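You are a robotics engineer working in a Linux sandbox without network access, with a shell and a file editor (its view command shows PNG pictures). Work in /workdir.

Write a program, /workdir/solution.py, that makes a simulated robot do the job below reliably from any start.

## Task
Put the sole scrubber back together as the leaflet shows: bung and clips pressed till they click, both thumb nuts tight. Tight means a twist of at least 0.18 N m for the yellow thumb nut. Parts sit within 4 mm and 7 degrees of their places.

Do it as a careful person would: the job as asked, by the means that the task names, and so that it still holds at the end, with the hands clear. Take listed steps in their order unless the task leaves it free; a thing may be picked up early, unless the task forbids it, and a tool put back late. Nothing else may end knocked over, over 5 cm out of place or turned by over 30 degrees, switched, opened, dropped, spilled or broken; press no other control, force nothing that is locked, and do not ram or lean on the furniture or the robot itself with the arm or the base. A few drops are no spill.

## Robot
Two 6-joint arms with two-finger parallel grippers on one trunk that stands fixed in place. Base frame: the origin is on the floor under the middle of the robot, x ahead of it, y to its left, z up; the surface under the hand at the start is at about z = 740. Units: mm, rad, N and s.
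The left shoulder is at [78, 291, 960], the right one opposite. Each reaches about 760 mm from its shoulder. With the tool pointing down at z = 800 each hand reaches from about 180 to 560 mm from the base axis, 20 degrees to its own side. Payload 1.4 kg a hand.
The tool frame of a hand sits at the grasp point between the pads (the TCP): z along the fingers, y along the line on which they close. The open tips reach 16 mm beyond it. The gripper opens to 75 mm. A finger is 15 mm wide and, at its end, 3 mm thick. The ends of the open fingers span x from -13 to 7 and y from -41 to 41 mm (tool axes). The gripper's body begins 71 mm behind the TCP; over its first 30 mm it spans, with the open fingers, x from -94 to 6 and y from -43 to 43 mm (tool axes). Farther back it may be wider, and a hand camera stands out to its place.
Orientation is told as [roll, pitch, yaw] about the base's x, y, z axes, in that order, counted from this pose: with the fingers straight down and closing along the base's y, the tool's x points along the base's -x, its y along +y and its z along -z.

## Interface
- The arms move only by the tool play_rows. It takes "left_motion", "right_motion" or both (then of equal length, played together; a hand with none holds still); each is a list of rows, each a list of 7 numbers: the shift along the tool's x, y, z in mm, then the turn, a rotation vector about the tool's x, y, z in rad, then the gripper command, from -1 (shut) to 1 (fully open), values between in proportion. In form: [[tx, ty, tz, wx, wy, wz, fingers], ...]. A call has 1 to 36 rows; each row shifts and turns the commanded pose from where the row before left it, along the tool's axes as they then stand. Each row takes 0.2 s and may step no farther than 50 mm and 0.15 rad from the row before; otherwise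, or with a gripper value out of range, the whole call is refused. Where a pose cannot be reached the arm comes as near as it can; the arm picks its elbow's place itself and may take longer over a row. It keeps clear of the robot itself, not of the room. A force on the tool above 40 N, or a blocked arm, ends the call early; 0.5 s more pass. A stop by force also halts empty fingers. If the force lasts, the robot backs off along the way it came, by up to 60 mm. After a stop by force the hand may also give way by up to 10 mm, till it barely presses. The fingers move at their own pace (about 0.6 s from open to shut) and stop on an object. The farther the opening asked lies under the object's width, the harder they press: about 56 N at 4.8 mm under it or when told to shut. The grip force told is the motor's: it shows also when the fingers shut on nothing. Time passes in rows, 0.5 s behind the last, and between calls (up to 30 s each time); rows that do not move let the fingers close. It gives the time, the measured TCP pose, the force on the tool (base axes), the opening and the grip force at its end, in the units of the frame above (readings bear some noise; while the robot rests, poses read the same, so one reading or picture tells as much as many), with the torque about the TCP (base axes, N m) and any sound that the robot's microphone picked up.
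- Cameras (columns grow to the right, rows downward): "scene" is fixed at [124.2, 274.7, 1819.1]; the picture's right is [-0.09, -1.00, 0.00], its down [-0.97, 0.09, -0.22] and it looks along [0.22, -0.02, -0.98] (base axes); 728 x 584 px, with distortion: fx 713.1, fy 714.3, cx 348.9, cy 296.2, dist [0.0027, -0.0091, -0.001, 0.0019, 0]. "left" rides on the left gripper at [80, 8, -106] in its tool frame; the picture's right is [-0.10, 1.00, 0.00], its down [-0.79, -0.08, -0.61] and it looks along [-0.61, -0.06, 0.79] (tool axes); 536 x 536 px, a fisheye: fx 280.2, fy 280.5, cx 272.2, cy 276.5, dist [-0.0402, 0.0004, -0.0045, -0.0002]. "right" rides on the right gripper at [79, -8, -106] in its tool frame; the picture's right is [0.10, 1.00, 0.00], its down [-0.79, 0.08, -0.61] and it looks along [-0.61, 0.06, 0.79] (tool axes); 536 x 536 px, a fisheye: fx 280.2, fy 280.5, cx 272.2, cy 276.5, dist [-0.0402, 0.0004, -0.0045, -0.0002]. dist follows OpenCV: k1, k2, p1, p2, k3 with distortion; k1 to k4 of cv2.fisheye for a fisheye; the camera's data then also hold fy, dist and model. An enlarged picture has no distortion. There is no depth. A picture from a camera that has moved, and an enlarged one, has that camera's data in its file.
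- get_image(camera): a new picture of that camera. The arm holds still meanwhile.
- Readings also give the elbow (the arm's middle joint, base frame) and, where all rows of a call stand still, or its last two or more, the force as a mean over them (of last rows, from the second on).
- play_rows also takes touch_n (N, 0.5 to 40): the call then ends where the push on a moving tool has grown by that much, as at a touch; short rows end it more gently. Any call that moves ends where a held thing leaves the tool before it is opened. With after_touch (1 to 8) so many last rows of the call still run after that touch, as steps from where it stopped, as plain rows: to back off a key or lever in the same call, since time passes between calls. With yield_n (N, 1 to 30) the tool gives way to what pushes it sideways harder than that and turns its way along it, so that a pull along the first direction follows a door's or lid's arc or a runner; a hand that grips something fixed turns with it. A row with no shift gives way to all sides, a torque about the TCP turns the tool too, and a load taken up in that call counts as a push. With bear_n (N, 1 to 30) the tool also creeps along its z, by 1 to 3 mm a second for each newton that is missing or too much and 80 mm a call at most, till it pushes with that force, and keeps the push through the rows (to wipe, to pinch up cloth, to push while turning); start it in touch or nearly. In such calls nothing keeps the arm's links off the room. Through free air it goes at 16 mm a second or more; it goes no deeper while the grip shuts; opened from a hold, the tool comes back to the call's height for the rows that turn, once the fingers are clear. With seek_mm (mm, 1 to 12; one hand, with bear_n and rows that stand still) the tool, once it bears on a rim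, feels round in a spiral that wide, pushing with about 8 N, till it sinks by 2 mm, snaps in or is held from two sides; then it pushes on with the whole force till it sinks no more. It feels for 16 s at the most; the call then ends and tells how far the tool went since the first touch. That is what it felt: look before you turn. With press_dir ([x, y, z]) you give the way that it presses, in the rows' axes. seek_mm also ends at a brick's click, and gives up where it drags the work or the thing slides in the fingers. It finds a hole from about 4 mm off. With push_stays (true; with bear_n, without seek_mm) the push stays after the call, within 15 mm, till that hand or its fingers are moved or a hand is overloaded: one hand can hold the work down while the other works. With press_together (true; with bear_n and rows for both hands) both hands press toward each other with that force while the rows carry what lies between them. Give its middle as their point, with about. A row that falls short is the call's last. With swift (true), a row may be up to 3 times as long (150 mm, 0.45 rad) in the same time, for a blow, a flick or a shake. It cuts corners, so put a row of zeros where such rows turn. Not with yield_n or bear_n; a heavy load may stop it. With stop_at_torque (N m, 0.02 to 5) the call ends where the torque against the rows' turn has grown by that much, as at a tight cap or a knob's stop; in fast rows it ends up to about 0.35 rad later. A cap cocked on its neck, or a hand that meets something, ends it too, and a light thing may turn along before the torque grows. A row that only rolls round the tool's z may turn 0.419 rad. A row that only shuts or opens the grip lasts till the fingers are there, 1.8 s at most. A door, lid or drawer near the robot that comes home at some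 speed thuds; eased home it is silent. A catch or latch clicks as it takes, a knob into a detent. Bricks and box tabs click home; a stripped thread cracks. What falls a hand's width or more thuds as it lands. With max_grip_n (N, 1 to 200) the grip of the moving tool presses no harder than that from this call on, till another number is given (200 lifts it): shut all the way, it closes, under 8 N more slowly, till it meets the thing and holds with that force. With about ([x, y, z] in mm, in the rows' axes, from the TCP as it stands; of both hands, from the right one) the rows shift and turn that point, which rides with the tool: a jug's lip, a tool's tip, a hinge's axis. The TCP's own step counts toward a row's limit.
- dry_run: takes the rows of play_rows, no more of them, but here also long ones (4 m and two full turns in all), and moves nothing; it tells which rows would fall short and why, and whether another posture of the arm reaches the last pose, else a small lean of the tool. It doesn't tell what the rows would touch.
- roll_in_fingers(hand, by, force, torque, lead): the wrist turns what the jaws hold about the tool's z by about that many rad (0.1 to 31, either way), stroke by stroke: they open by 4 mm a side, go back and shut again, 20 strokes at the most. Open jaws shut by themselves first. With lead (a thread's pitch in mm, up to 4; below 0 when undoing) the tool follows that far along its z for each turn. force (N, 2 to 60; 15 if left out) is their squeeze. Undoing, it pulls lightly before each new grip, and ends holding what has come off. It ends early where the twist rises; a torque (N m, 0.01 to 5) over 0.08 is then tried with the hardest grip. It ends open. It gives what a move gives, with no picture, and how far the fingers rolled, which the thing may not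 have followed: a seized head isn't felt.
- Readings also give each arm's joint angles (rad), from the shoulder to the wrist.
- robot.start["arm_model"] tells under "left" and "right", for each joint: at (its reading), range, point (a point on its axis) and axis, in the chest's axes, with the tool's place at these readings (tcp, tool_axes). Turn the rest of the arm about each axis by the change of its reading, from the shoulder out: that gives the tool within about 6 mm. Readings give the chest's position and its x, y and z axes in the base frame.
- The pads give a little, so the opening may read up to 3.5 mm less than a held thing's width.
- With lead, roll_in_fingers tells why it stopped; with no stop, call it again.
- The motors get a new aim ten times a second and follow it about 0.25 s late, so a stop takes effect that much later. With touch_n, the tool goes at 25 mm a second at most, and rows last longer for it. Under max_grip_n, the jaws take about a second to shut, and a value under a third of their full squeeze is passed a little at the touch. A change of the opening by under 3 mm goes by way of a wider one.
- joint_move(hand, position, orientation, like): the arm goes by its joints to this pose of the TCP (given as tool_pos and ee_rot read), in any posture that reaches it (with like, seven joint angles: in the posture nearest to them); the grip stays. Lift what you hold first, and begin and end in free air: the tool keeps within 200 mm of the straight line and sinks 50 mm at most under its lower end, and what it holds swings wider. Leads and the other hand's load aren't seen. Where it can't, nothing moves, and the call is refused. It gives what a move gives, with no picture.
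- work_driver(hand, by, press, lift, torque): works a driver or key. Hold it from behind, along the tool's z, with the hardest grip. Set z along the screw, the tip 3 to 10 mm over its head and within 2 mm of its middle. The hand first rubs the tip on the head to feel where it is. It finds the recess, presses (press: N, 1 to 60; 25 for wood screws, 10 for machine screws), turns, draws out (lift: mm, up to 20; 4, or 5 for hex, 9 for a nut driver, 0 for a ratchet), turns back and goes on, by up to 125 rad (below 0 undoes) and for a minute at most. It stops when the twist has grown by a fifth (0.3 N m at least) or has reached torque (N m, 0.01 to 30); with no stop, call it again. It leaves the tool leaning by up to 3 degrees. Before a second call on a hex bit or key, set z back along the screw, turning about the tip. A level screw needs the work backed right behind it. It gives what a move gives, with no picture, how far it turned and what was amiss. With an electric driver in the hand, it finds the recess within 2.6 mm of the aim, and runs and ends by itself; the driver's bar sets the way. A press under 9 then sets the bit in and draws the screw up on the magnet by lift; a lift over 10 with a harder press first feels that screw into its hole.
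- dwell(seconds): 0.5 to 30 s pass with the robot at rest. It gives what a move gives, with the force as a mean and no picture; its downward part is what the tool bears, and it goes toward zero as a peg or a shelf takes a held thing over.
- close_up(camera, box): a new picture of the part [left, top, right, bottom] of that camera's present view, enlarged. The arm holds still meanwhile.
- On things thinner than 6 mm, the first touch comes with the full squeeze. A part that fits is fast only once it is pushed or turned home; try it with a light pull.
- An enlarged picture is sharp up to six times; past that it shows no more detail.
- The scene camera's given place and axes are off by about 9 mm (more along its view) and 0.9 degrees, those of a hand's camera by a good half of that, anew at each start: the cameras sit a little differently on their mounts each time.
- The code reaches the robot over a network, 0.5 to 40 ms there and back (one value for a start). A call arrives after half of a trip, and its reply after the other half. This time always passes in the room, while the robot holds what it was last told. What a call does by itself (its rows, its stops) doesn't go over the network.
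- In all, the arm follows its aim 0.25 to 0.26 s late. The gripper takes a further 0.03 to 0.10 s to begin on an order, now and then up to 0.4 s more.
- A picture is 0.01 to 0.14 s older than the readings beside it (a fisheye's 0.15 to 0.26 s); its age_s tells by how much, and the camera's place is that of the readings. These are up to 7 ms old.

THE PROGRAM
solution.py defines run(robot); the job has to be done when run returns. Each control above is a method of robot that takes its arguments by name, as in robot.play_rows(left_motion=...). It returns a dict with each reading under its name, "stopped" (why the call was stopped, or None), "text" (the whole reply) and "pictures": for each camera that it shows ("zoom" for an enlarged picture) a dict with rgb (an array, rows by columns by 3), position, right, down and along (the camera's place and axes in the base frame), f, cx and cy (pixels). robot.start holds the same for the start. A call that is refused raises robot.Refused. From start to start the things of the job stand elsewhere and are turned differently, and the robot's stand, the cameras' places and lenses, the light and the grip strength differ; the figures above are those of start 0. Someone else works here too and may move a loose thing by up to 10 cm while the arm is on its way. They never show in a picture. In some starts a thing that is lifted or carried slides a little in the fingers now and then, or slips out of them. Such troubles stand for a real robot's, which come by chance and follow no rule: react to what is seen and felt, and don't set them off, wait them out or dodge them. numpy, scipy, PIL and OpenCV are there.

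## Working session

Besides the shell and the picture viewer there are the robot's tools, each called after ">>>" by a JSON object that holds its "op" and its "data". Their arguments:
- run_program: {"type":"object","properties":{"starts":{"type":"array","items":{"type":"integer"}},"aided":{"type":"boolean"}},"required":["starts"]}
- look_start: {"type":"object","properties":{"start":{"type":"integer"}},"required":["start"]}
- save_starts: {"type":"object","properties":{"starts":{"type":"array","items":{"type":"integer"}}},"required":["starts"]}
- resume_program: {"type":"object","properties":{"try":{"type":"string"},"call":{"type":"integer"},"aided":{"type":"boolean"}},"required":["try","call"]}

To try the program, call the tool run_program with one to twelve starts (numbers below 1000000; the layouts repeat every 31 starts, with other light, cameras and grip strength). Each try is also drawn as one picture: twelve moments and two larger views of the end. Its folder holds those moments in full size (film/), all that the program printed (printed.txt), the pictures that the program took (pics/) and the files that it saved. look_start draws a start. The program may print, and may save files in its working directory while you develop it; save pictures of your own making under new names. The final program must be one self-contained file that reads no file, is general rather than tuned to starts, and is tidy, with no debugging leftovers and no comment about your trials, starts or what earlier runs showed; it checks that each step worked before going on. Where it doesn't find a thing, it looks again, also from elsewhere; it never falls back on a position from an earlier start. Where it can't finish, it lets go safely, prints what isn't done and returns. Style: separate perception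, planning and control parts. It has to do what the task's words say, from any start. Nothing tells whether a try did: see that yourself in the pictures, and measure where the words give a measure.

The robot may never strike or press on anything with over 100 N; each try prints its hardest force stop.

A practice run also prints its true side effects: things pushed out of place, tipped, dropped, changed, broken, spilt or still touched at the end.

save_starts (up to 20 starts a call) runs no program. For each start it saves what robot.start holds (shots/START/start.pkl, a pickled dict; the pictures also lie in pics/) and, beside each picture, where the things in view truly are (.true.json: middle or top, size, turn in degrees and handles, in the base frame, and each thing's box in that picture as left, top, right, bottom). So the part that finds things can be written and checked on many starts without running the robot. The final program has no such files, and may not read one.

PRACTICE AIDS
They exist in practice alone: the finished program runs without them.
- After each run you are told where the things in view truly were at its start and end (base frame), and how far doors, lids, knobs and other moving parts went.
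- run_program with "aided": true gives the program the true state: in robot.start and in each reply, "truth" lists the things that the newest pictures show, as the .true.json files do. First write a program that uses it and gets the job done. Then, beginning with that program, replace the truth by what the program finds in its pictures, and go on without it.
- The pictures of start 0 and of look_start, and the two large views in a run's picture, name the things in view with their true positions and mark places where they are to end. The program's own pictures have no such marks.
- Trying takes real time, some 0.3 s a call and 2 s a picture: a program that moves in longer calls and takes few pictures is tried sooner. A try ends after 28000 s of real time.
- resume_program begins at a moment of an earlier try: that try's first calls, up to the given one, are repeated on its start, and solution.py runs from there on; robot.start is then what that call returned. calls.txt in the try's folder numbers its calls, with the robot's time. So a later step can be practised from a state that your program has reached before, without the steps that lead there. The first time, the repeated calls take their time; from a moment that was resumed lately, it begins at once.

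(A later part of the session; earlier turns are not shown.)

```bash
cd /workdir && cat src/a_geom.py src/b_arm.py src/c_solids.py
```

```text
import contextlib
import dataclasses
import functools
import itertools
import math
import re
from dataclasses import dataclass

import cv2
import numpy as np
from scipy import ndimage
from scipy.linalg import block_diag
from scipy.spatial import ConvexHull
from scipy.spatial.transform import Rotation

# =============================================================================
# Geometry
# =============================================================================

UP = np.array([0.0, 0.0, 1.0])
TOOL_DOWN = np.diag([-1.0, 1.0, -1.0])
HANDS = ("left", "right")


def vec(*values):
    return np.array(values, float)


def unit(v):
    return v / np.linalg.norm(v, axis=-1, keepdims=True)


def wrap(angle, period=2 * math.pi):
    return (angle + period / 2) % period - period / 2


def turn(rotvec):
    return cv2.Rodrigues(np.asarray(rotvec, float))[0]


def turn_z(angle):
    c, s = math.cos(angle), math.sin(angle)
    return np.array([[c, -s, 0.0], [s, c, 0.0], [0.0, 0.0, 1.0]])


def rotvec_of(R):
    return Rotation.from_matrix(R).as_rotvec()


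class Pose:
    """A rigid placement: `a @ b` chains two, `pose(points)` maps points."""

    def __init__(self, R=None, p=None):
        self.R = np.eye(3) if R is None else np.asarray(R, float)
        self.p = np.zeros(3) if p is None else np.asarray(p, float)

    def __matmul__(self, other):
        return Pose(self.R @ other.R, self.R @ other.p + self.p)

    def __call__(self, points):
        return np.asarray(points, float) @ self.R.T + self.p

    def inv(self):
        return Pose(self.R.T, -self.R.T @ self.p)

    def shifted(self, step):
        return Pose(self.R, self.p + step)

    def turned(self, rotvec, about=None):
        """Turned in the outer frame about a point (its own origin by default)."""
        about = self.p if about is None else about
        R = turn(rotvec)
        return Pose(R @ self.R, about + R @ (self.p - about))

    def toward(self, other, share):
        R = self.R @ turn(share * rotvec_of(self.R.T @ other.R))
        return Pose(R, self.p + share * (other.p - self.p))

    def gap(self, other):
        """Distance and angle to another pose."""
        return np.linalg.norm(other.p - self.p), np.linalg.norm(rotvec_of(self.R.T @ other.R))

    @property
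    def yaw(self):
        return math.atan2(self.R[1, 0], self.R[0, 0])

    @property
    def lean(self):
        return math.acos(np.clip(self.R[2, 2], -1, 1))

    @property
    def twist(self):
        return np.concatenate([rotvec_of(self.R), self.p])

    def nudged(self, twist):
        return self @ Pose(turn(twist[:3]), twist[3:])


def upright(x, y, z, yaw=0.0):
    return Pose(turn_z(yaw), (x, y, z))


def tool_pose(position, yaw, tilt=0.0):
    """A tool that points down; a tilt above zero lowers its camera and points the fingers along the yaw."""
    return Pose(turn_z(yaw) @ turn((0, -tilt, 0)) @ TOOL_DOWN, position)


def grid(*ticks):
    return np.stack(np.meshgrid(*ticks, indexing="ij"), -1).reshape(-1, len(ticks)).astype(float)


def both_ways(reach, step):
    return np.arange(-round(reach / step), round(reach / step) + 1) * step


class View:
    """A picture with its lens; `pose` takes camera axes (right, down, along) to the world."""

    def __init__(self, picture):
        self.rgb = np.ascontiguousarray(picture["rgb"], np.uint8)
        self.size = self.rgb.shape[1], self.rgb.shape[0]
        self.focal = vec(picture["f"], picture.get("fy", picture["f"]))
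        self.centre = vec(picture["cx"], picture["cy"])
        self.dist = np.asarray(picture.get("dist", np.zeros(5)), float)
        self.fisheye = picture.get("model") == "fisheye"
        u, _, vt = np.linalg.svd(np.array([picture["right"], picture["down"], picture["along"]], float).T)
        self.pose = Pose(u @ vt, picture["position"])

    def pixels_of(self, local):
        """Pixels of points in camera axes."""
        x, y, z = np.moveaxis(np.asarray(local, float), -1, 0)
        if self.fisheye:
            r = np.hypot(x, y) + 1e-9
            angle = np.minimum(np.arctan2(r, z), 1.5)
            a2 = angle * angle
            k = self.dist
            scale = angle * (1 + a2 * (k[0] + a2 * (k[1] + a2 * (k[2] + a2 * k[3])))) / r
            flat = np.stack([x * scale, y * scale], -1)
        else:
            z = np.maximum(z, 1e-3)
            x, y = np.clip(x / z, -3, 3), np.clip(y / z, -3, 3)
            r2 = np.minimum(x * x + y * y, 1.0)
            k1, k2, p1, p2, k3 = self.dist
            radial = 1 + r2 * (k1 + r2 * (k2 + r2 * k3))
            flat = np.stack([x * radial + 2 * p1 * x * y + p2 * (r2 + 2 * x * x),
                             y * radial + p1 * (r2 + 2 * y * y) + 2 * p2 * x * y], -1)
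        return flat * self.focal + self.centre

    def rays_of(self, pixels):
        """Unit rays of pixels, in camera axes."""
        flat = (np.asarray(pixels, float) - self.centre) / self.focal
        if self.fisheye:
            r = np.linalg.norm(flat, axis=-1, keepdims=True) + 1e-9
            angle, k = r.copy(), self.dist
            for _ in range(8):
                a2 = np.minimum(angle * angle, 2.2)
                angle = r / (1 + a2 * (k[0] + a2 * (k[1] + a2 * (k[2] + a2 * k[3]))))
            return np.concatenate([flat / r * np.sin(angle), np.cos(angle)], -1)
        ray = np.concatenate([flat, np.ones_like(flat[..., :1])], -1)
        if self.dist.any():
            for _ in range(4):
                ray[..., :2] += flat - (self.pixels_of(ray) - self.centre) / self.focal
        return unit(ray)

    def project(self, points):
        return self.pixels_of(self.pose.inv()(points))

    def on_level(self, pixels, z):
        """World points where the rays of pixels meet the level z."""
        rays = self.rays_of(pixels) @ self.pose.R.T
        return self.pose.p + rays * ((z - self.pose.p[2]) / np.minimum(rays[..., 2:], -1e-3))

    def inside(self, pixels, margin=2.0):
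        ok = np.all((pixels >= margin) & (pixels <= np.subtract(self.size, 1 + margin)), axis=-1)
        if self.fisheye:
            ok &= np.linalg.norm((pixels - self.centre) / self.focal, axis=-1) < 0.98
        return ok


class Kinematics:
    """Closed-form kinematics of one arm, built from the robot's own arm model."""

    JOINTS = [0, 1, 3, 4, 5, 6]

    def __init__(self, start, hand):
        model = start["arm_model"][hand]
        chest = Pose(np.array(start["chest axes"], float).T, start["chest position"])
        self.at = np.array(model["at"])[self.JOINTS]
        self.limits = np.array(model["range"])[self.JOINTS]
        self.points = chest(np.array(model["point"])[self.JOINTS])
        self.axes = unit(np.array(model["axis"])[self.JOINTS] @ chest.R.T)
        u, _, vt = np.linalg.svd(chest.R @ np.array(model["tool_axes"]).T)
        self.tool = Pose(u @ vt, chest(model["tcp"]))
        self.foot = self.points[0]
        self.roll_sense = np.sign(self.axes[5] @ self.tool.R[:, 2])
        self.normal = self.axes[1]
        self.radial = np.cross(self.normal, UP)
        self.cross = self.points[4] + self.axes[4] * ((self.points[5] - self.points[4]) @ self.axes[4])
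        self.shoulder, elbow, wrist, cross = (self._flat(p - self.foot) for p in (*self.points[1:4], self.cross))
        self.upper, self.fore, self.palm = elbow - self.shoulder, wrist - elbow, cross - wrist

    def _flat(self, v):
        return v @ UP + 1j * (v @ self.radial)

    def tool_at(self, q):
        R, p = np.eye(3), np.zeros(3)
        for point, axis, angle in zip(self.points, self.axes, q - self.at):
            step = turn(axis * angle)
            R, p = R @ step, p + R @ (point - step @ point)
        return Pose(R, p) @ self.tool

    def solve(self, R, p):
        """Joint angles for stacks of tool poses, and how many mm of reach are left at each."""
        change = R @ self.tool.R.T
        cross = p + change @ (self.cross - self.tool.p) - self.foot
        swing = wrap(np.arctan2(cross[:, 1], cross[:, 0]) - math.atan2(self.radial[1], self.radial[0]))
        change = Rotation.from_rotvec(-swing[:, None] * UP).as_matrix() @ change
        yaw_axis, roll_axis = self.axes[4], self.axes[5]
        roll_now = change @ roll_axis
        side = np.cross(yaw_axis, roll_axis) @ self.normal
        lean = math.atan2(roll_axis @ self.normal, abs(side))
        yaw = (np.arcsin(np.clip(roll_now @ self.normal, -1, 1)) - lean) * np.sign(side)
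        yawed = Rotation.from_rotvec(yaw[:, None] * yaw_axis).as_matrix()
        pitch = np.angle(self._flat(roll_now) / self._flat(yawed @ roll_axis))
        pitched = Rotation.from_rotvec(pitch[:, None] * self.normal).as_matrix()
        roll = Rotation.from_matrix(np.swapaxes(pitched @ yawed, 1, 2) @ change).as_rotvec() @ roll_axis
        wrist = cross[:, 2] + 1j * np.hypot(cross[:, 0], cross[:, 1]) - self.palm * np.exp(1j * pitch) - self.shoulder
        a, b, span = abs(self.upper), abs(self.fore), np.abs(wrist)
        bend = np.arccos(np.clip((span ** 2 - a * a - b * b) / (2 * a * b), -1, 1))
        lift = wrap(np.angle(wrist) - np.angle(a + b * np.exp(1j * bend)) - np.angle(self.upper))
        elbow = bend - np.angle(self.fore / self.upper)
        q = self.at + np.stack([swing * self.axes[0, 2], lift, elbow, pitch - lift - elbow, yaw, roll], -1)
        return wrap(q), a + b - span

    def room(self, q):
        """How far the nearest joint is from its stop, counting a degree as 3 mm."""
        return np.degrees(np.minimum(q - self.limits[:, 0], self.limits[:, 1] - q).min(axis=-1)) * 3

    def joints_of(self, pose):
        return self.solve(pose.R[None], pose.p[None])[0][0]


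class Solid:
    """A convex body whose outline is ragged by `fuzz` mm.

    `top` and `side` tell how strongly its faces show the colour looked for (nan: unknown).
    """

    def __init__(self, corners, top=math.nan, side=math.nan, fuzz=0.0):
        self.corners = np.asarray(corners, float)
        self.top, self.side, self.fuzz = top, side, fuzz
        hull = ConvexHull(self.corners)
        self.planes = hull.equations[np.unique(hull.equations.round(4), axis=0, return_index=True)[1]]
        self.middle = (self.corners.min(0) + self.corners.max(0)) / 2
        self.radius = np.linalg.norm(self.corners - self.middle, axis=1).max()
        face, slot = np.nonzero(hull.neighbors > np.arange(len(hull.neighbors))[:, None])
        sides = np.stack([hull.equations[face, :3], hull.equations[hull.neighbors[face, slot], :3]], 1)
        ends = np.stack([hull.simplices[face, (slot + 1) % 3], hull.simplices[face, (slot + 2) % 3]], 1)
        bent = np.sum(sides[:, 0] * sides[:, 1], axis=1) < 0.9999
        self.ends, self.sides = self.corners[ends[bent]], sides[bent]
        self.triangles = self.corners[hull.simplices]

    def placed(self, pose):
        return Solid(pose(self.corners), self.top, self.side, self.fuzz)

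    def skin(self, spacing):
        """Points all over the surface, corners first."""
        count = math.ceil(4 * self.radius / spacing)
        shares = grid(range(count + 1), range(count + 1)) / count
        shares = np.column_stack([shares, 1 - shares.sum(axis=1)])
        points = np.vstack([self.corners, (shares[shares[:, 2] > -1e-9] @ self.triangles).reshape(-1, 3)])
        return points[np.unique(np.round(points / spacing), axis=0, return_index=True)[1]]

    def depth(self, points):
        """Roughly the distance of points from the body, below zero inside it."""
        return (points @ self.planes[:, :3].T + self.planes[:, 3]).max(axis=-1)

    def hit(self, eye, rays, swell=0.0):
        """How far each ray goes before it enters the body (inf if never), and whether through the top."""
        reach, on_top = np.full(len(rays), np.inf), np.zeros(len(rays), bool)
        to_middle = self.middle - eye
        near = np.nonzero(to_middle @ to_middle - (rays @ to_middle) ** 2 < (self.radius + 2 * swell) ** 2)[0]
        slope = rays[near] @ self.planes[:, :3].T + 1e-12
        at = -(self.planes[:, :3] @ eye + self.planes[:, 3] - swell) / slope
        entries = np.where(slope < 0, at, -np.inf)
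        first = entries.max(axis=1)
        struck = (first > 0) & (first <= np.where(slope > 0, at, np.inf).min(axis=1))
        reach[near[struck]] = first[struck]
        on_top[near] = self.planes[entries.argmax(axis=1), 2] > 0.6
        return reach, on_top

    def outline(self, eye, spacing):
        """Points, directions and lengths of the pieces of crease and silhouette that face the eye."""
        facing = np.einsum("ekj,ej->ek", self.sides, eye - self.ends[:, 0]) > 0
        crease = np.sum(self.sides[:, 0] * self.sides[:, 1], axis=1) < 0.85
        ends = self.ends[(facing[:, 0] != facing[:, 1]) | (crease & facing[:, 0])]
        span = ends[:, 1] - ends[:, 0]
        length = np.linalg.norm(span, axis=1)
        counts = np.maximum(np.round(length / spacing).astype(int), 1)
        edge = np.repeat(np.arange(len(ends)), counts)
        share = (np.arange(len(edge)) - np.repeat(np.cumsum(counts) - counts, counts) + 0.5) / counts[edge]
        return ends[edge, 0] + share[:, None] * span[edge], unit(span[edge]), (length / counts)[edge]


def block(x, y, z, *shades):
    return Solid([(a, b, c) for a in x for b in y for c in z], *shades)


def rounded(x, y, z, radius, *shades):
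    insets = radius * np.vstack([1 - np.eye(3), 0.29 + 0.71 * np.eye(3)])
    return Solid(np.vstack([block(*np.add((x, y, z), np.outer(inset, (1, -1)))).corners for inset in insets]), *shades)


def ring_points(radius, z, centre=(0.0, 0.0), count=24):
    angles = np.arange(count) * 2 * math.pi / count
    radius = radius * 2 / (1 + math.cos(math.pi / count))
    return np.stack([centre[0] + radius * np.cos(angles), centre[1] + radius * np.sin(angles), np.full(count, z)], 1)


def drum(radius, z, *shades, centre=(0.0, 0.0), top_radius=None):
    return Solid(np.vstack([ring_points(radius, z[0], centre), ring_points(top_radius or radius, z[1], centre)]), *shades)


def shaft(radius, x, *shades):
    return Solid(np.vstack([ring_points(radius, x[0]), ring_points(radius, x[1])])[:, ::-1], *shades)


def cast(solids, eye, rays, swell=0.0):
    """Distance to the first solid along each ray, and that face's shade (0 where there is none)."""
    reach, shade = np.full(len(rays), np.inf), np.zeros(len(rays))
    for solid in solids:
        at, on_top = solid.hit(eye, rays, swell)
        nearer = at < reach
        reach[nearer] = at[nearer]
        shade[nearer] = np.where(on_top[nearer], solid.top, solid.side)
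    return reach, shade
```

```bash
cd /workdir && cat src/f_models.py src/h_find.py
```

```text
# =============================================================================
# What the things look like
#
# The work frame lies in the middle of the scrubber's top face, with x toward the soap ring and y toward the studs.
# A part's frame lies in the middle of its underside, the roller's in the middle of its axle.
# =============================================================================


@dataclass(frozen=True)
class Colour:
    """A hue in degrees with its width and usual chroma.

    Without a hue it is darkness below the brightness `strength`, with chroma counting `width` times as brightness.
    """
    hue: float
    width: float
    strength: float


RED, ORANGE, YELLOW = Colour(3, 10, 0.75), Colour(21, 7, 0.85), Colour(45, 7, 0.85)
GREEN, TEAL, BLUE = Colour(155, 12, 0.3), Colour(186, 18, 0.38), Colour(223, 14, 0.25)
WOOD = Colour(33, 7, 0.5)
DARK, BLACK, DULL = Colour(None, 0, 0.75), Colour(None, 1.5, 0.75), Colour(None, 0, 1.6)
ANY = math.nan

TABLE = -72.0
TABLE_HEIGHT = 740.0
BOARD_TOP = TABLE + 9
WELL_Y = -39.0
STUDS = ((-85.0, 50.25), (85.0, 50.25))
STUD_TOP = 72.0
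THREAD_LENGTH = 7.0
RING = (113.05, -51.55)
BUTTON = (-113.05, -54.65)
WIDE_OPEN = 75.0

# A finger from tip to root: tool z, x of its back edge, and its inner and outer face's distance from the pad.
FINGER = ((16, -6, 0, 2.5), (0, -20, 0.6, 4.8), (-13, -32, 1, 7.7), (-32, -55, 4, 15), (-45, -80, 5.4, 20.7))
ROLL_AXIS = vec(-44, 0, 0)
PAD = vec(0, 0, 9)


@functools.lru_cache(maxsize=None)
def finger_solids(opening):
    return [Solid([(x, side * (opening / 2 + y), z) for z, back, *faces in pair for x in (7, back) for y in faces], 1, 1)
            for side in (-1, 1) for pair in zip(FINGER, FINGER[1:])]


@functools.lru_cache(maxsize=None)
def palm_solids(opening):
    carriers = [block((-98, 9), (side * (opening / 2 - 1), side * (opening / 2 + 29)), (-58, -45)) for side in (-1, 1)]
    return carriers + [block((-97, 9), (-47, 47), (-86, -56)), drum(29, (-200, -86), centre=ROLL_AXIS[:2])]


def gripper_solids(opening):
    return finger_solids(round(opening)) + palm_solids(round(opening))


CAMERA_SOLIDS = [block((72, 103), (-23, 23), (-136, -104)), block((-15, 75), (-12, 12), (-135, -95))]
ROLL_MOTOR = block((-141, -70), (-30, 30), (-205, -135))
TRUNK = [block((-75, 158), (-425, 425), (860, 898))] + [drum(50, (898, 1010), centre=(60, y)) for y in (-300, 300)]


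def housing(*shades):
    return [block((-137.6, -56), (-87.8, 87.8), (-60, -0.55), *shades),
            block((56, 137.6), (-87.8, 87.8), (-60, -0.55), *shades),
            block((-56, 56), (-87.8, -77.75), (-60, -0.55), *shades),
            block((-56, 56), (0.4, 87.8), (-60, -0.55), *shades)]


SCRUBBER = Shape(TEAL, [
    *housing(1, 0.55),
    block((-138.6, 138.6), (-88.8, 88.8), (TABLE, -60), 0, 0),
    block((-56, 56), (-77.75, 0.4), (-60, -26)),
    *(block((-39.7, 39.7), (y - 2.05, y + 2.05), (0, 1.7), 0, 0) for y in 17.05 + 16 * np.arange(4)),
    drum(8.7, (0, 4.1), 0, 0, centre=BUTTON),
    drum(21.2, (0, 20.2), 0, 0, centre=RING),
    drum(17.2, (19.2, 20.5), centre=RING),
    *(drum(13.1, (0, 4), 0, ANY, centre=stud) for stud in STUDS),
    *(drum(6, (0, 76), centre=stud) for stud in STUDS),
    *(block((side * 58, side * 82), (-51, -25), (0, 22)) for side in (-1, 1))])

SCRUBBER_BODY = [
    *housing(),
    block((-139, 139), (-89, 89), (TABLE, -52)),
    block((-160, 160), (-13, 13), (TABLE, TABLE + 7)),
    block((-40, 40), (15, 67), (0, 2)),
    drum(12, (0, 7), centre=BUTTON),
    drum(21.2, (0, 20.2), centre=RING),
    *(drum(13.1, (0, 4), centre=stud) for stud in STUDS),
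    *(drum(4.75, (0, STUD_TOP), centre=stud) for stud in STUDS),
    *(block((side * x[0], side * x[1]), (WELL_Y - y, WELL_Y + y), z) for side in (-1, 1)
      for x, y, z in (((50, 56), 39, (-52, -35)), ((60, 72), 10, (0, 18)), ((76, 79), 11.5, (0, 15))))]

# The leaflet's frame lies under the middle of its lower edge. Each drawing: middle, half size and darkness.
SHEET = Pose(turn((math.radians(69), 0, 0)), (0, 3, 8))
DRAWINGS = ((-152, 221, 40, 26, 1), (-51, 216, 49, 27, 0.6), (50, 216, 46, 27, 0.6), (151, 214, 36, 24, 0.7),
            (-151, 127, 36, 24, 0.6), (-50, 124, 32, 21, 0.6), (50, 124, 32, 21, 0.6), (151, 126, 36, 23, 0.6),
            (-100, 47, 43, 28, 1), (102, 45, 53, 33, 1), (-80, 278, 118, 9, 0.6))
LEAFLET_BODY = Solid([(x, y, z) for x in (-214, 214) for y, z in ((-2, 0), (106, 290), (147, 290), (147, 0))])

# The scrubber is screwed to its table, which stands against a wall with a rail.
TABLE_TOP = (-520, 432), (-222, 280)
WALL = [block((-1500, 1500), (280, 500), (TABLE, 1200)), block((-1500, 1500), (195, 280), (260, 340))]

ON_SIDE = turn((0, math.pi / 2, 0))
ON_BACK = turn((math.pi / 2, 0, 0))
ON_HEAD = turn((math.pi, 0, 0))
ROUND = [turn_z(angle) for angle in np.arange(24) * math.pi / 12]
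TWO_WAYS = [np.eye(3), turn_z(math.pi)]


@dataclass(eq=False)
class Hold:
    """A way to grip a part: the tool's yaw on it, its width there, and the face that the pads can take.

    The face is a span across and a span of height. The fingertips go down to `tips`; without that, the hold is only
    good for fetching the part.
    """
    yaw: float
    width: float
    across: tuple
    height: tuple
    tips: float = None
    cost: float = 0.0


@dataclass(eq=False)
class Kind:
    """A sort of thing: its looks and body, the turns that leave it alike, the ways it can rest, and its seats.

    It first meets the scrubber at `entry` above a seat, finds its opening if it is off by less than `play` along x
    and y, and may be pressed on once it is lower than `inside`.
    """
    name: str
    shape: Shape
    body: list
    alike: list
    rests: list
    holds: tuple = ()
    seats: tuple = ()
    entry: float = 0.0
    inside: float = 0.0
    play: tuple = (1.0, 1.0)
    clicks: bool = False

    def __post_init__(self):
        self.corners = np.vstack([solid.corners for solid in self.body])
        self.skin = np.vstack([solid.skin(6) for solid in self.body])
        self.middle = (self.corners.min(axis=0) + self.corners.max(axis=0)) / 2
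        self.telling = vec(1, 1, 0) if self.alike is ROUND else vec(0, 1, 1) if len(self.alike) > 2 else np.ones(3)

    def resting(self, R, x, y, level):
        """Its pose when turned by R, with its middle over x, y and its lowest point on a level."""
        middle = R @ self.middle
        return Pose(R, (x - middle[0], y - middle[1], level - (self.corners @ R[2]).min()))

    def gap(self, pose, other):
        """Distance and angle between two near poses, leaving out any spin that doesn't show."""
        angles = rotvec_of(pose.R.T @ other.R) * self.telling
        return np.linalg.norm(pose(self.middle) - other(self.middle)), np.linalg.norm(angles)


def bung():
    solids = [drum(11, (6.8, 20.8), 1, 0.6), drum(11, (20.8, 22), 1, 0.7, top_radius=9.7), drum(6.5, (0, 6.8), 0.6, 0.6)]
    return Kind("drain bung", Shape(RED, solids, True), solids, ROUND, [np.eye(3), ON_SIDE, ON_HEAD],
                holds=(Hold(0, 22, (0, 0), (8, 21), 11),), seats=(upright(0, WELL_Y, -59),), entry=7, inside=12, play=(1, 1), clicks=True)


def sieve():
    solids = [block((-55, 55), (-38, 38), (0, 2)), block((-3, 3), (-15, 15), (2, 16))]
    dots = grid([-5, -4, -3, -2, -1, 1, 2, 3, 4, 5], range(-3, 4), [0]) * 9.17 + (0, 0, 2)
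    return Kind("sieve", Dots(DULL, solids, dots, 2.3), solids, TWO_WAYS, [np.eye(3)],
                holds=(Hold(math.pi / 2, 6, (-11, 11), (3, 15), 5),), seats=(upright(0, WELL_Y, -35),), entry=35, inside=29, play=(2.5, 2.5))


def roller():
    bristles = Solid(np.vstack([shaft(23.6, (-46, 46)).corners, shaft(21, (-50, 50)).corners]), 1, 1, fuzz=1.0)
    solids = [bristles, shaft(14, (-51, 51), 1, 1), shaft(4, (-74, -51), 0, 0), shaft(4, (51, 74), 0, 0)]
    alike = [flip @ turn((angle, 0, 0)) for flip in TWO_WAYS for angle in np.arange(24) * math.pi / 12]
    return Kind("roller brush", Shape(BLUE, solids, True), [shaft(23, (-50.5, 50.5)), shaft(4, (-74.5, 74.5))], alike, [np.eye(3)],
                holds=(Hold(0, 47, (-40, 40), (0, 0), -8), Hold(0, 8, (54, 70), (0, 0), cost=0.5)), seats=(upright(0, WELL_Y, 8),), entry=14, inside=8, play=(1.5, 1.8))


def clip():
    bridge = (-8.6, 8.6), (-14, 14), (18.4, 27.1)
    legs = [block((-8.5, 8.5), (side * 10.15, side * 13.9), (0, 19.6), 0.8, 0.8) for side in (-1, 1)]
    return Kind("axle clip", Shape(ORANGE, [rounded(*bridge, 1.25, 1, 0.8), *legs], True), [block(*bridge), *legs], TWO_WAYS,
                [np.eye(3), ON_SIDE, ON_BACK, ON_HEAD],
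                holds=(Hold(0, 28, (-4, 4), (3, 25), 11), Hold(math.pi / 2, 17, (-7, 7), (19, 26), 17.5, 0.3)),
                seats=(upright(-66, WELL_Y, 0), upright(66, WELL_Y, 0)), entry=18, inside=11, play=(2, 0.9), clicks=True)


def brush():
    bristles = Solid(np.vstack([drum(27.8, (7, 48)).corners, drum(25, (3, 52)).corners]), 1, 1, fuzz=1.0)
    solids = [drum(16, (50, 55), 0, 0.5), drum(5.25, (54.5, 55.05), 0.6, 0.6), bristles]
    return Kind("side brush", Shape(BLACK, solids, edge_colour=DULL), [drum(28, (3, 52)), drum(16, (0, 55))], ROUND,
                [np.eye(3), ON_SIDE],
                holds=(Hold(0, 55, (0, 0), (12, 45), 28), Hold(0, 55, (0, 0), (12, 45), 14, 0.1)), seats=tuple(upright(*stud, 4) for stud in STUDS),
                entry=68, inside=61, play=(1.2, 1.2))


def nut():
    solids = [drum(15, (5, 16), 1, 0.6), drum(4.3, (15.5, 16.05), 0.25, 0.25), drum(9, (0, 5), 0.6, 0.6)]
    return Kind("thumb nut", Shape(YELLOW, solids, True), solids, ROUND, [np.eye(3), ON_SIDE, ON_HEAD],
                holds=(Hold(0, 30, (0, 0), (6, 15), 4.5),), seats=tuple(upright(*stud, 66) for stud in STUDS), entry=6, inside=3.5, play=(0.8, 0.8))


def bottle():
    solids = [drum(17, (0, 3.6), 0.7, 0.7), drum(17.1, (3.6, 57.2), 0.3, 0.3), drum(17, (57.2, 59), 1, 1),
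              drum(17, (59, 70.2), 1, 1, top_radius=11.3), drum(11.3, (70.2, 85), 0.3, 0.3)]
    return Kind("soap bottle", Shape(GREEN, solids, True), [drum(17, (0, 62)), drum(11.3, (62, 85))], ROUND,
                [np.eye(3), ON_SIDE], holds=(Hold(0, 34, (0, 0), (15, 56), 38), Hold(0, 22.5, (0, 0), (71, 84), 70, 0.3)), seats=(upright(*RING, 0),),
                entry=20, inside=14, play=(1, 1))


STEPS = BUNG, SIEVE, ROLLER, CLIP, BRUSH, NUT, BOTTLE = bung(), sieve(), roller(), clip(), brush(), nut(), bottle()


# =============================================================================
# Perception: finding things
# =============================================================================


@dataclass(eq=False)
class Thing:
    """Something that was seen, and how well it matched its kind."""
    kind: Kind
    pose: Pose
    score: float

    @property
    def middle(self):
        return self.pose(self.kind.middle)


class Plan:
    """A patch of a surface as a grid of points, onto which the images of several shots are laid."""

    def __init__(self, shots, x, y, step, lay):
        self.shots, self.step = shots, step
        columns, rows = np.arange(*x, step), np.arange(*y, step)
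        self.points = lay(grid(columns, rows, [0]).reshape(len(columns), len(rows), 3))

    def blend(self, image_of):
        """The mean of the shots' images, the near and steep ones counting most, and where any shows the ground."""
        total, weight = np.zeros(self.points.shape[:2], np.float32), np.zeros(self.points.shape[:2], np.float32)
        for shot in self.shots:
            values, seen = shot.look_up(image_of(shot), self.points)
            worth = seen * view_worth(shot, self.points)
            total, weight = total + worth * values, weight + worth
        return total / (weight + 1e-6), weight > 0.01

    def peaks(self, shape, size, count):
        """Places where a shape's stain stands out in a patch of about that size, the clearest first."""
        values, seen = self.blend(shape.stain)
        inner, outer, cover = (cv2.GaussianBlur(np.float32(image), (0, 0), share * size / self.step)
                               for image, share in ((values, 0.3), (values, 0.8), (seen, 0.8)))
        standout = (inner - outer / np.maximum(cover, 0.3)) * seen
        tops = np.nonzero((standout == ndimage.maximum_filter(standout, round(size / self.step))) & (standout > 0.06))
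        return self.points[tops][np.argsort(-standout[tops])[:count]]


def view_worth(shot, points):
    """How well a shot would show things at some points: the nearer and the steeper, the better."""
    offset = shot.eye - points
    distance = np.linalg.norm(offset, axis=-1)
    return np.minimum(shot.view.focal[0] / distance, 1.5) ** 2 * (offset[..., 2] / distance) ** 2


def find_scrubber(shot):
    """A first guess of the scrubber's pose, with its studs away from the origin, and its likeness."""
    best = Pose(), -1.0
    for x, y, _ in Plan([shot], (100, 1000), (-900, 900), 20, upright(0, 0, -15)).peaks(SCRUBBER, 220, 2):
        poses = [upright(x, y, 0, math.atan2(y, x) - math.pi / 2 + yaw) for yaw in both_ways(1.4, 0.14)]
        pose, _ = search([shot], SCRUBBER, poses, level_shifts(72, 12), 400)
        found = search([shot], SCRUBBER, [pose.turned(UP * yaw) for yaw in both_ways(0.1, 0.05)], level_shifts(12, 4), 900)
        best = max(best, found, key=score_of)
    return best


def fit_scrubber(shot, doubt, lean=0.06):
    """Fits the scrubber, which may lie `doubt` rad off its place as the camera sees it."""
    start, radii = Pose(), (10, 6, 4, 3)
    if doubt > 0.015:
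        start, radii = search_round_eye(shot, SCRUBBER, start, min(2.5 * doubt, 0.16))[0], (16, 10, 6, 4, 3)
    return fit_shape(shot, SCRUBBER, start, spread_of((lean, lean, 0.06), 15.0), radii)


def find_leaflet(shots):
    """The leaflet's pose behind the scrubber, and its likeness."""
    step, half = 5, 600
    sheet = Plan([], (-210, 211), (0, 298), step, Pose()).points
    stamp = np.float32(sum(ink * np.all(np.abs(sheet[..., :2] - (x, y)) < (w, h), axis=-1) for x, y, w, h, ink in DRAWINGS))

    def match(plane):
        dark, seen = Plan(shots, (-half, half), (0, 298), step, plane @ SHEET).blend(lambda shot: shot.image(DULL))
        ink = cv2.morphologyEx(np.float32(np.where(seen, dark, 1)), cv2.MORPH_TOPHAT, np.ones((15, 15), np.uint8)) * seen
        scores = cv2.matchTemplate(np.minimum(ink, 0.3), stamp, cv2.TM_CCOEFF_NORMED)[:, 0]
        return plane @ upright(scores.argmax() * step - half + 210, 0, 0), scores.max()

    pose, _ = max((match(upright(-150, y, TABLE)) for y in range(60, 220, 10)), key=score_of)
    planes = [pose @ upright(0, y, 0, yaw) for y, yaw in grid(both_ways(8, 4), both_ways(0.09, 0.03))]
    return max(map(match, planes), key=score_of)


def find_board(plan):
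    """The draining board's solids: the wooden patch nearest to the scrubber, if there is one."""
    wooden = plan.blend(lambda shot: shot.image(WOOD, 1))[0] > 0.45
    labels, count = ndimage.label(ndimage.binary_opening(wooden, iterations=2))
    patches = [plan.points[labels == label] for label in range(1, count + 1)]
    patches = [patch for patch in patches if len(patch) * plan.step ** 2 > 5000]
    if not patches:
        return []
    patch = min(patches, key=lambda patch: np.linalg.norm(patch.mean(axis=0)))
    middle, size, angle = cv2.minAreaRect(np.float32(patch[:, :2]))
    outline = cv2.boxPoints((middle, (size[0] + plan.step, size[1] + plan.step), angle))
    return [Solid([(x, y, z) for x, y in outline for z in (TABLE, BOARD_TOP - 2)])]


def match_rest(shot, kind, rest, place, level, reach):
    """The likeliest pose for a thing that rests one way within reach of a place, and its likeness."""
    if isinstance(kind.shape, Dots):
        plane = upright(*place[:2], level)
        pose, _ = kind.shape.search(shot, plane, 0.6 * kind.shape.size + reach, np.arange(0, math.pi, 0.07), 1.5)
        pose, score = kind.shape.search(shot, pose, 0.6 * kind.shape.size, both_ways(0.05, 0.02), 1.0)
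        return pose, min(score / 0.8, 1)
    on_end = abs(rest[2, 2]) > 0.5
    yaws = ROUND if not on_end else ROUND[:1] if kind.alike is ROUND else ROUND[:12]
    step = max(kind.shape.size / 16, reach / 5)
    poses = [kind.resting(yaw @ rest, *place[:2], level) for yaw in yaws]
    pose, _ = search([shot], kind.shape, poses, level_shifts(reach, step), 200)
    poses = [pose.turned(UP * yaw, pose(kind.middle)) for yaw in (both_ways(0.17, 0.085) if len(yaws) > 1 else [0])]
    return search([shot], kind.shape, poses, level_shifts(step, step / 3), 600)


def identify(shots, kind, place, level, reach):
    """The likeliest way for a thing of a kind to rest within reach of a place, going by the best two of some shots."""
    best = None
    for rest in kind.rests:
        found = sorted((match_rest(shot, kind, rest, place, level, reach) for shot in shots), key=score_of, reverse=True)
        score = np.mean([score for _, score in found[:2]]) - 0.05 * (rest is not kind.rests[0])
        if best is None or score > best.score:
            best = Thing(kind, found[0][0], score)
        if best.score > 0.84 or best.score < 0.3:
            break
    return best


def best_shots(shots, place, size, count):
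    """The shots that show most of a thing of some size at a place, and show it best."""
    around = place + grid(*[(-size / 2, size / 2)] * 2, (0, size / 2))
    worth = [shot.look_up(shot.view.rgb, around)[1].mean() ** 3 * view_worth(shot, place) for shot in shots]
    return [shots[index] for index in np.argsort(worth)[::-1][:count] if worth[index] > 0.1 * max(worth)]


def fit_part(shot, kind, guess, tight, loose, reach=(5, 5, 3.5)):
    """Fits a part near a guess, with the looser of two spreads only where that plainly does better."""
    start = kind.shape.nearby(shot, [guess], reach)
    near, far = (fit_shape(shot, kind.shape, guess, spread, (9, 6, 4.5, 3.5, 3), start) for spread in (tight, loose))
    return far if far.share > near.share + 0.05 else near


def fit_resting(shot, kind, guess):
    """Fits a part that rests on its level, or leans a little."""
    axes = guess.R.T
    return fit_part(shot, kind, guess, spread_of((0.004, 0.004, 0.15), (5, 5, 2.5), axes), spread_of(0.15, 6, axes))


def fit_any_rest(shot, kind, guesses, level):
    """Fits a part near some guesses; if none does well, also as it might rest there in other ways."""
    def merit(fit):
        return fit.share + 0.1 * (fit.pose.lean < 0.3)

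    best = max((fit_resting(shot, kind, guess) for guess in guesses), key=merit)
    if merit(best) > 0.8 or len(kind.rests) == 1:
        return best
    others = [match_rest(shot, kind, rest, best.pose(kind.middle), level, 8)[0] for rest in kind.rests]
    return max([best] + [fit_resting(shot, kind, guess) for guess in others], key=merit)


def fit_held(shot, kind, tool, grip):
    """Fits a part between the fingers, where it may have slid; `grip` is its pose in the tool's frame."""
    guess, axes = tool @ grip, grip.R.T
    tight, loose = spread_of(0.005, (2, 1, 2), axes), spread_of((0.04, 0.15, 0.04), (4, 1, 4), axes)
    fit = fit_part(shot, kind, guess, tight, loose)
    if fit.share < 0.9:
        swung = [guess.turned(tool.R[:, 1] * angle, tool(PAD)) for angle in both_ways(0.6, 0.1)]
        slid = kind.shape.nearby(shot, swung, (2, 16, 10.5))
        other = fit_part(shot, kind, slid, loose, loose)
        fit = other if other.share > fit.share + 0.04 else fit
    return fit


def fit_seated(shot, kind, seat):
    """Fits a part that should sit in its seat."""
    return fit_part(shot, kind, seat, spread_of(0.01, 0.8), spread_of(0.15, 6))


class World:
    """What is known of the table: the leaflet, the board, the loose things and the parts that sit in their seats."""

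    def __init__(self):
        self.leaflet = [([LEAFLET_BODY], upright(x, 100, TABLE)) for x in (-150, -350)]
        self.board, self.loose, self.doubted, self.seated = [], [], [], []

    def take_stock(self, shots):
        """Notes all that some shots show. Unless it is found, the leaflet is taken to be wherever it might stand."""
        leaflet, score = find_leaflet([shot.behind([(SCRUBBER_BODY, Pose())]) for shot in shots])
        note("leaflet", leaflet.p, round(math.degrees(leaflet.yaw)), round(score, 2))  #DEV
        if score > 0.45:
            self.leaflet = [([LEAFLET_BODY], leaflet)]
        shots = [shot.behind(self.screens()) for shot in shots]
        self.board = find_board(self.plan(shots, BOARD_TOP - TABLE))
        for kind in STEPS:
            self.take_in(shots, kind)

    def free_seats(self, kind):
        return [seat for seat in kind.seats if not any(taken is seat for _, taken in self.seated)]

    def credit(self, thing):
        """A thing's score, less for each time that a close look didn't find it there."""
        misses = [old for old in self.doubted if old.kind is thing.kind and old.pose.gap(thing.pose)[0] < 15]
        return thing.score - 0.15 * len(misses)

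    def candidates(self, kind):
        """The loose things of a kind, the surest first."""
        return sorted((thing for thing in self.loose if thing.kind is kind), key=lambda thing: -self.credit(thing))

    def lacks(self, kind):
        """Whether fewer things of a kind are surely known than are still needed."""
        return sum(self.credit(thing) > 0.7 for thing in self.candidates(kind)) < len(self.free_seats(kind))

    def level_at(self, places):
        """The height of what a thing would rest on at some places."""
        x, y = np.abs(places[..., 0]), places[..., 1]
        level = np.full(x.shape, TABLE)
        for board in self.board:
            level[board.depth(places * (1, 1, 0) + UP * (TABLE + 3)) < 0] = BOARD_TOP
        level[(x < 138) & (np.abs(y) < 88)] = 0
        level[(x < 56) & (np.abs(y - WELL_Y) < 39)] = -52 if self.free_seats(SIEVE) else -33
        return level

    def assembled(self):
        return [(kind.body, seat) for kind, seat in self.seated]

    def screens(self):
        return [(SCRUBBER_BODY, Pose()), *self.leaflet, *self.assembled()]

    def bodies(self, without=None):
        things = [thing for kind in STEPS for thing in self.candidates(kind)[:len(self.free_seats(kind))]]
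        return [(thing.kind.body, thing.pose) for thing in things if thing is not without]

    def obstacles(self, without=None):
        return [(self.board + WALL, Pose()), *self.screens(), *self.bodies(without)]

    def plan(self, shots, height):
        return Plan(shots, *TABLE_TOP, 4.0, lambda places: places + UP * (self.level_at(places)[..., None] + height))

    def take_in(self, shots, kind):
        """Notes the things of a kind that some shots show, in place of those that were known there."""
        size = np.median(kind.shape.high - kind.shape.low)
        heights = (60, 20) if kind is BOTTLE else (kind.resting(np.eye(3), 0, 0, 3)(kind.middle)[2],)
        seen = []
        for place in np.vstack([self.plan(shots, height).peaks(kind.shape, size, len(kind.seats) + 3) for height in heights]):
            clearest = best_shots(shots, place, size, 3)
            if clearest:
                seen.append(identify(clearest, kind, place, self.level_at(place), 0.3 * kind.shape.size + 5))
        self.loose = [thing for thing in self.loose
                      if thing.kind is not kind or not any(in_plain_sight(shot, thing) for shot in shots)]
        for thing in seen:
            self.note(thing)

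    def note(self, new):
        """Keeps a thing, unless something that matches better stands in its place, or a seated part."""
        def near(middle):
            return np.linalg.norm((middle - new.middle)[:2]) < 0.5 * new.kind.shape.size + 5

        twins = [old for old in self.candidates(new.kind) if near(old.middle)]
        in_seat = any(near(seat.p) for kind, seat in self.seated if kind is new.kind)
        if new.score > 0.62 and on_table(new.middle) and not in_seat and all(new.score > old.score - 0.03 for old in twins):
            self.loose = [thing for thing in self.loose if thing not in twins] + [new]


def on_table(places, margin=0.0):
    low, high = np.transpose(TABLE_TOP)
    return np.all((places[..., :2] > low + margin) & (places[..., :2] < high - margin), axis=-1)


def in_plain_sight(shot, thing):
    corners = thing.pose(thing.kind.corners[thing.kind.corners[:, 2] > thing.kind.middle[2]])
    seen = shot.view.inside(shot.view.project(corners), 25) & ~shot.hides(corners, 6.0)
    return seen.all() and view_worth(shot, thing.middle) > 0.4
```

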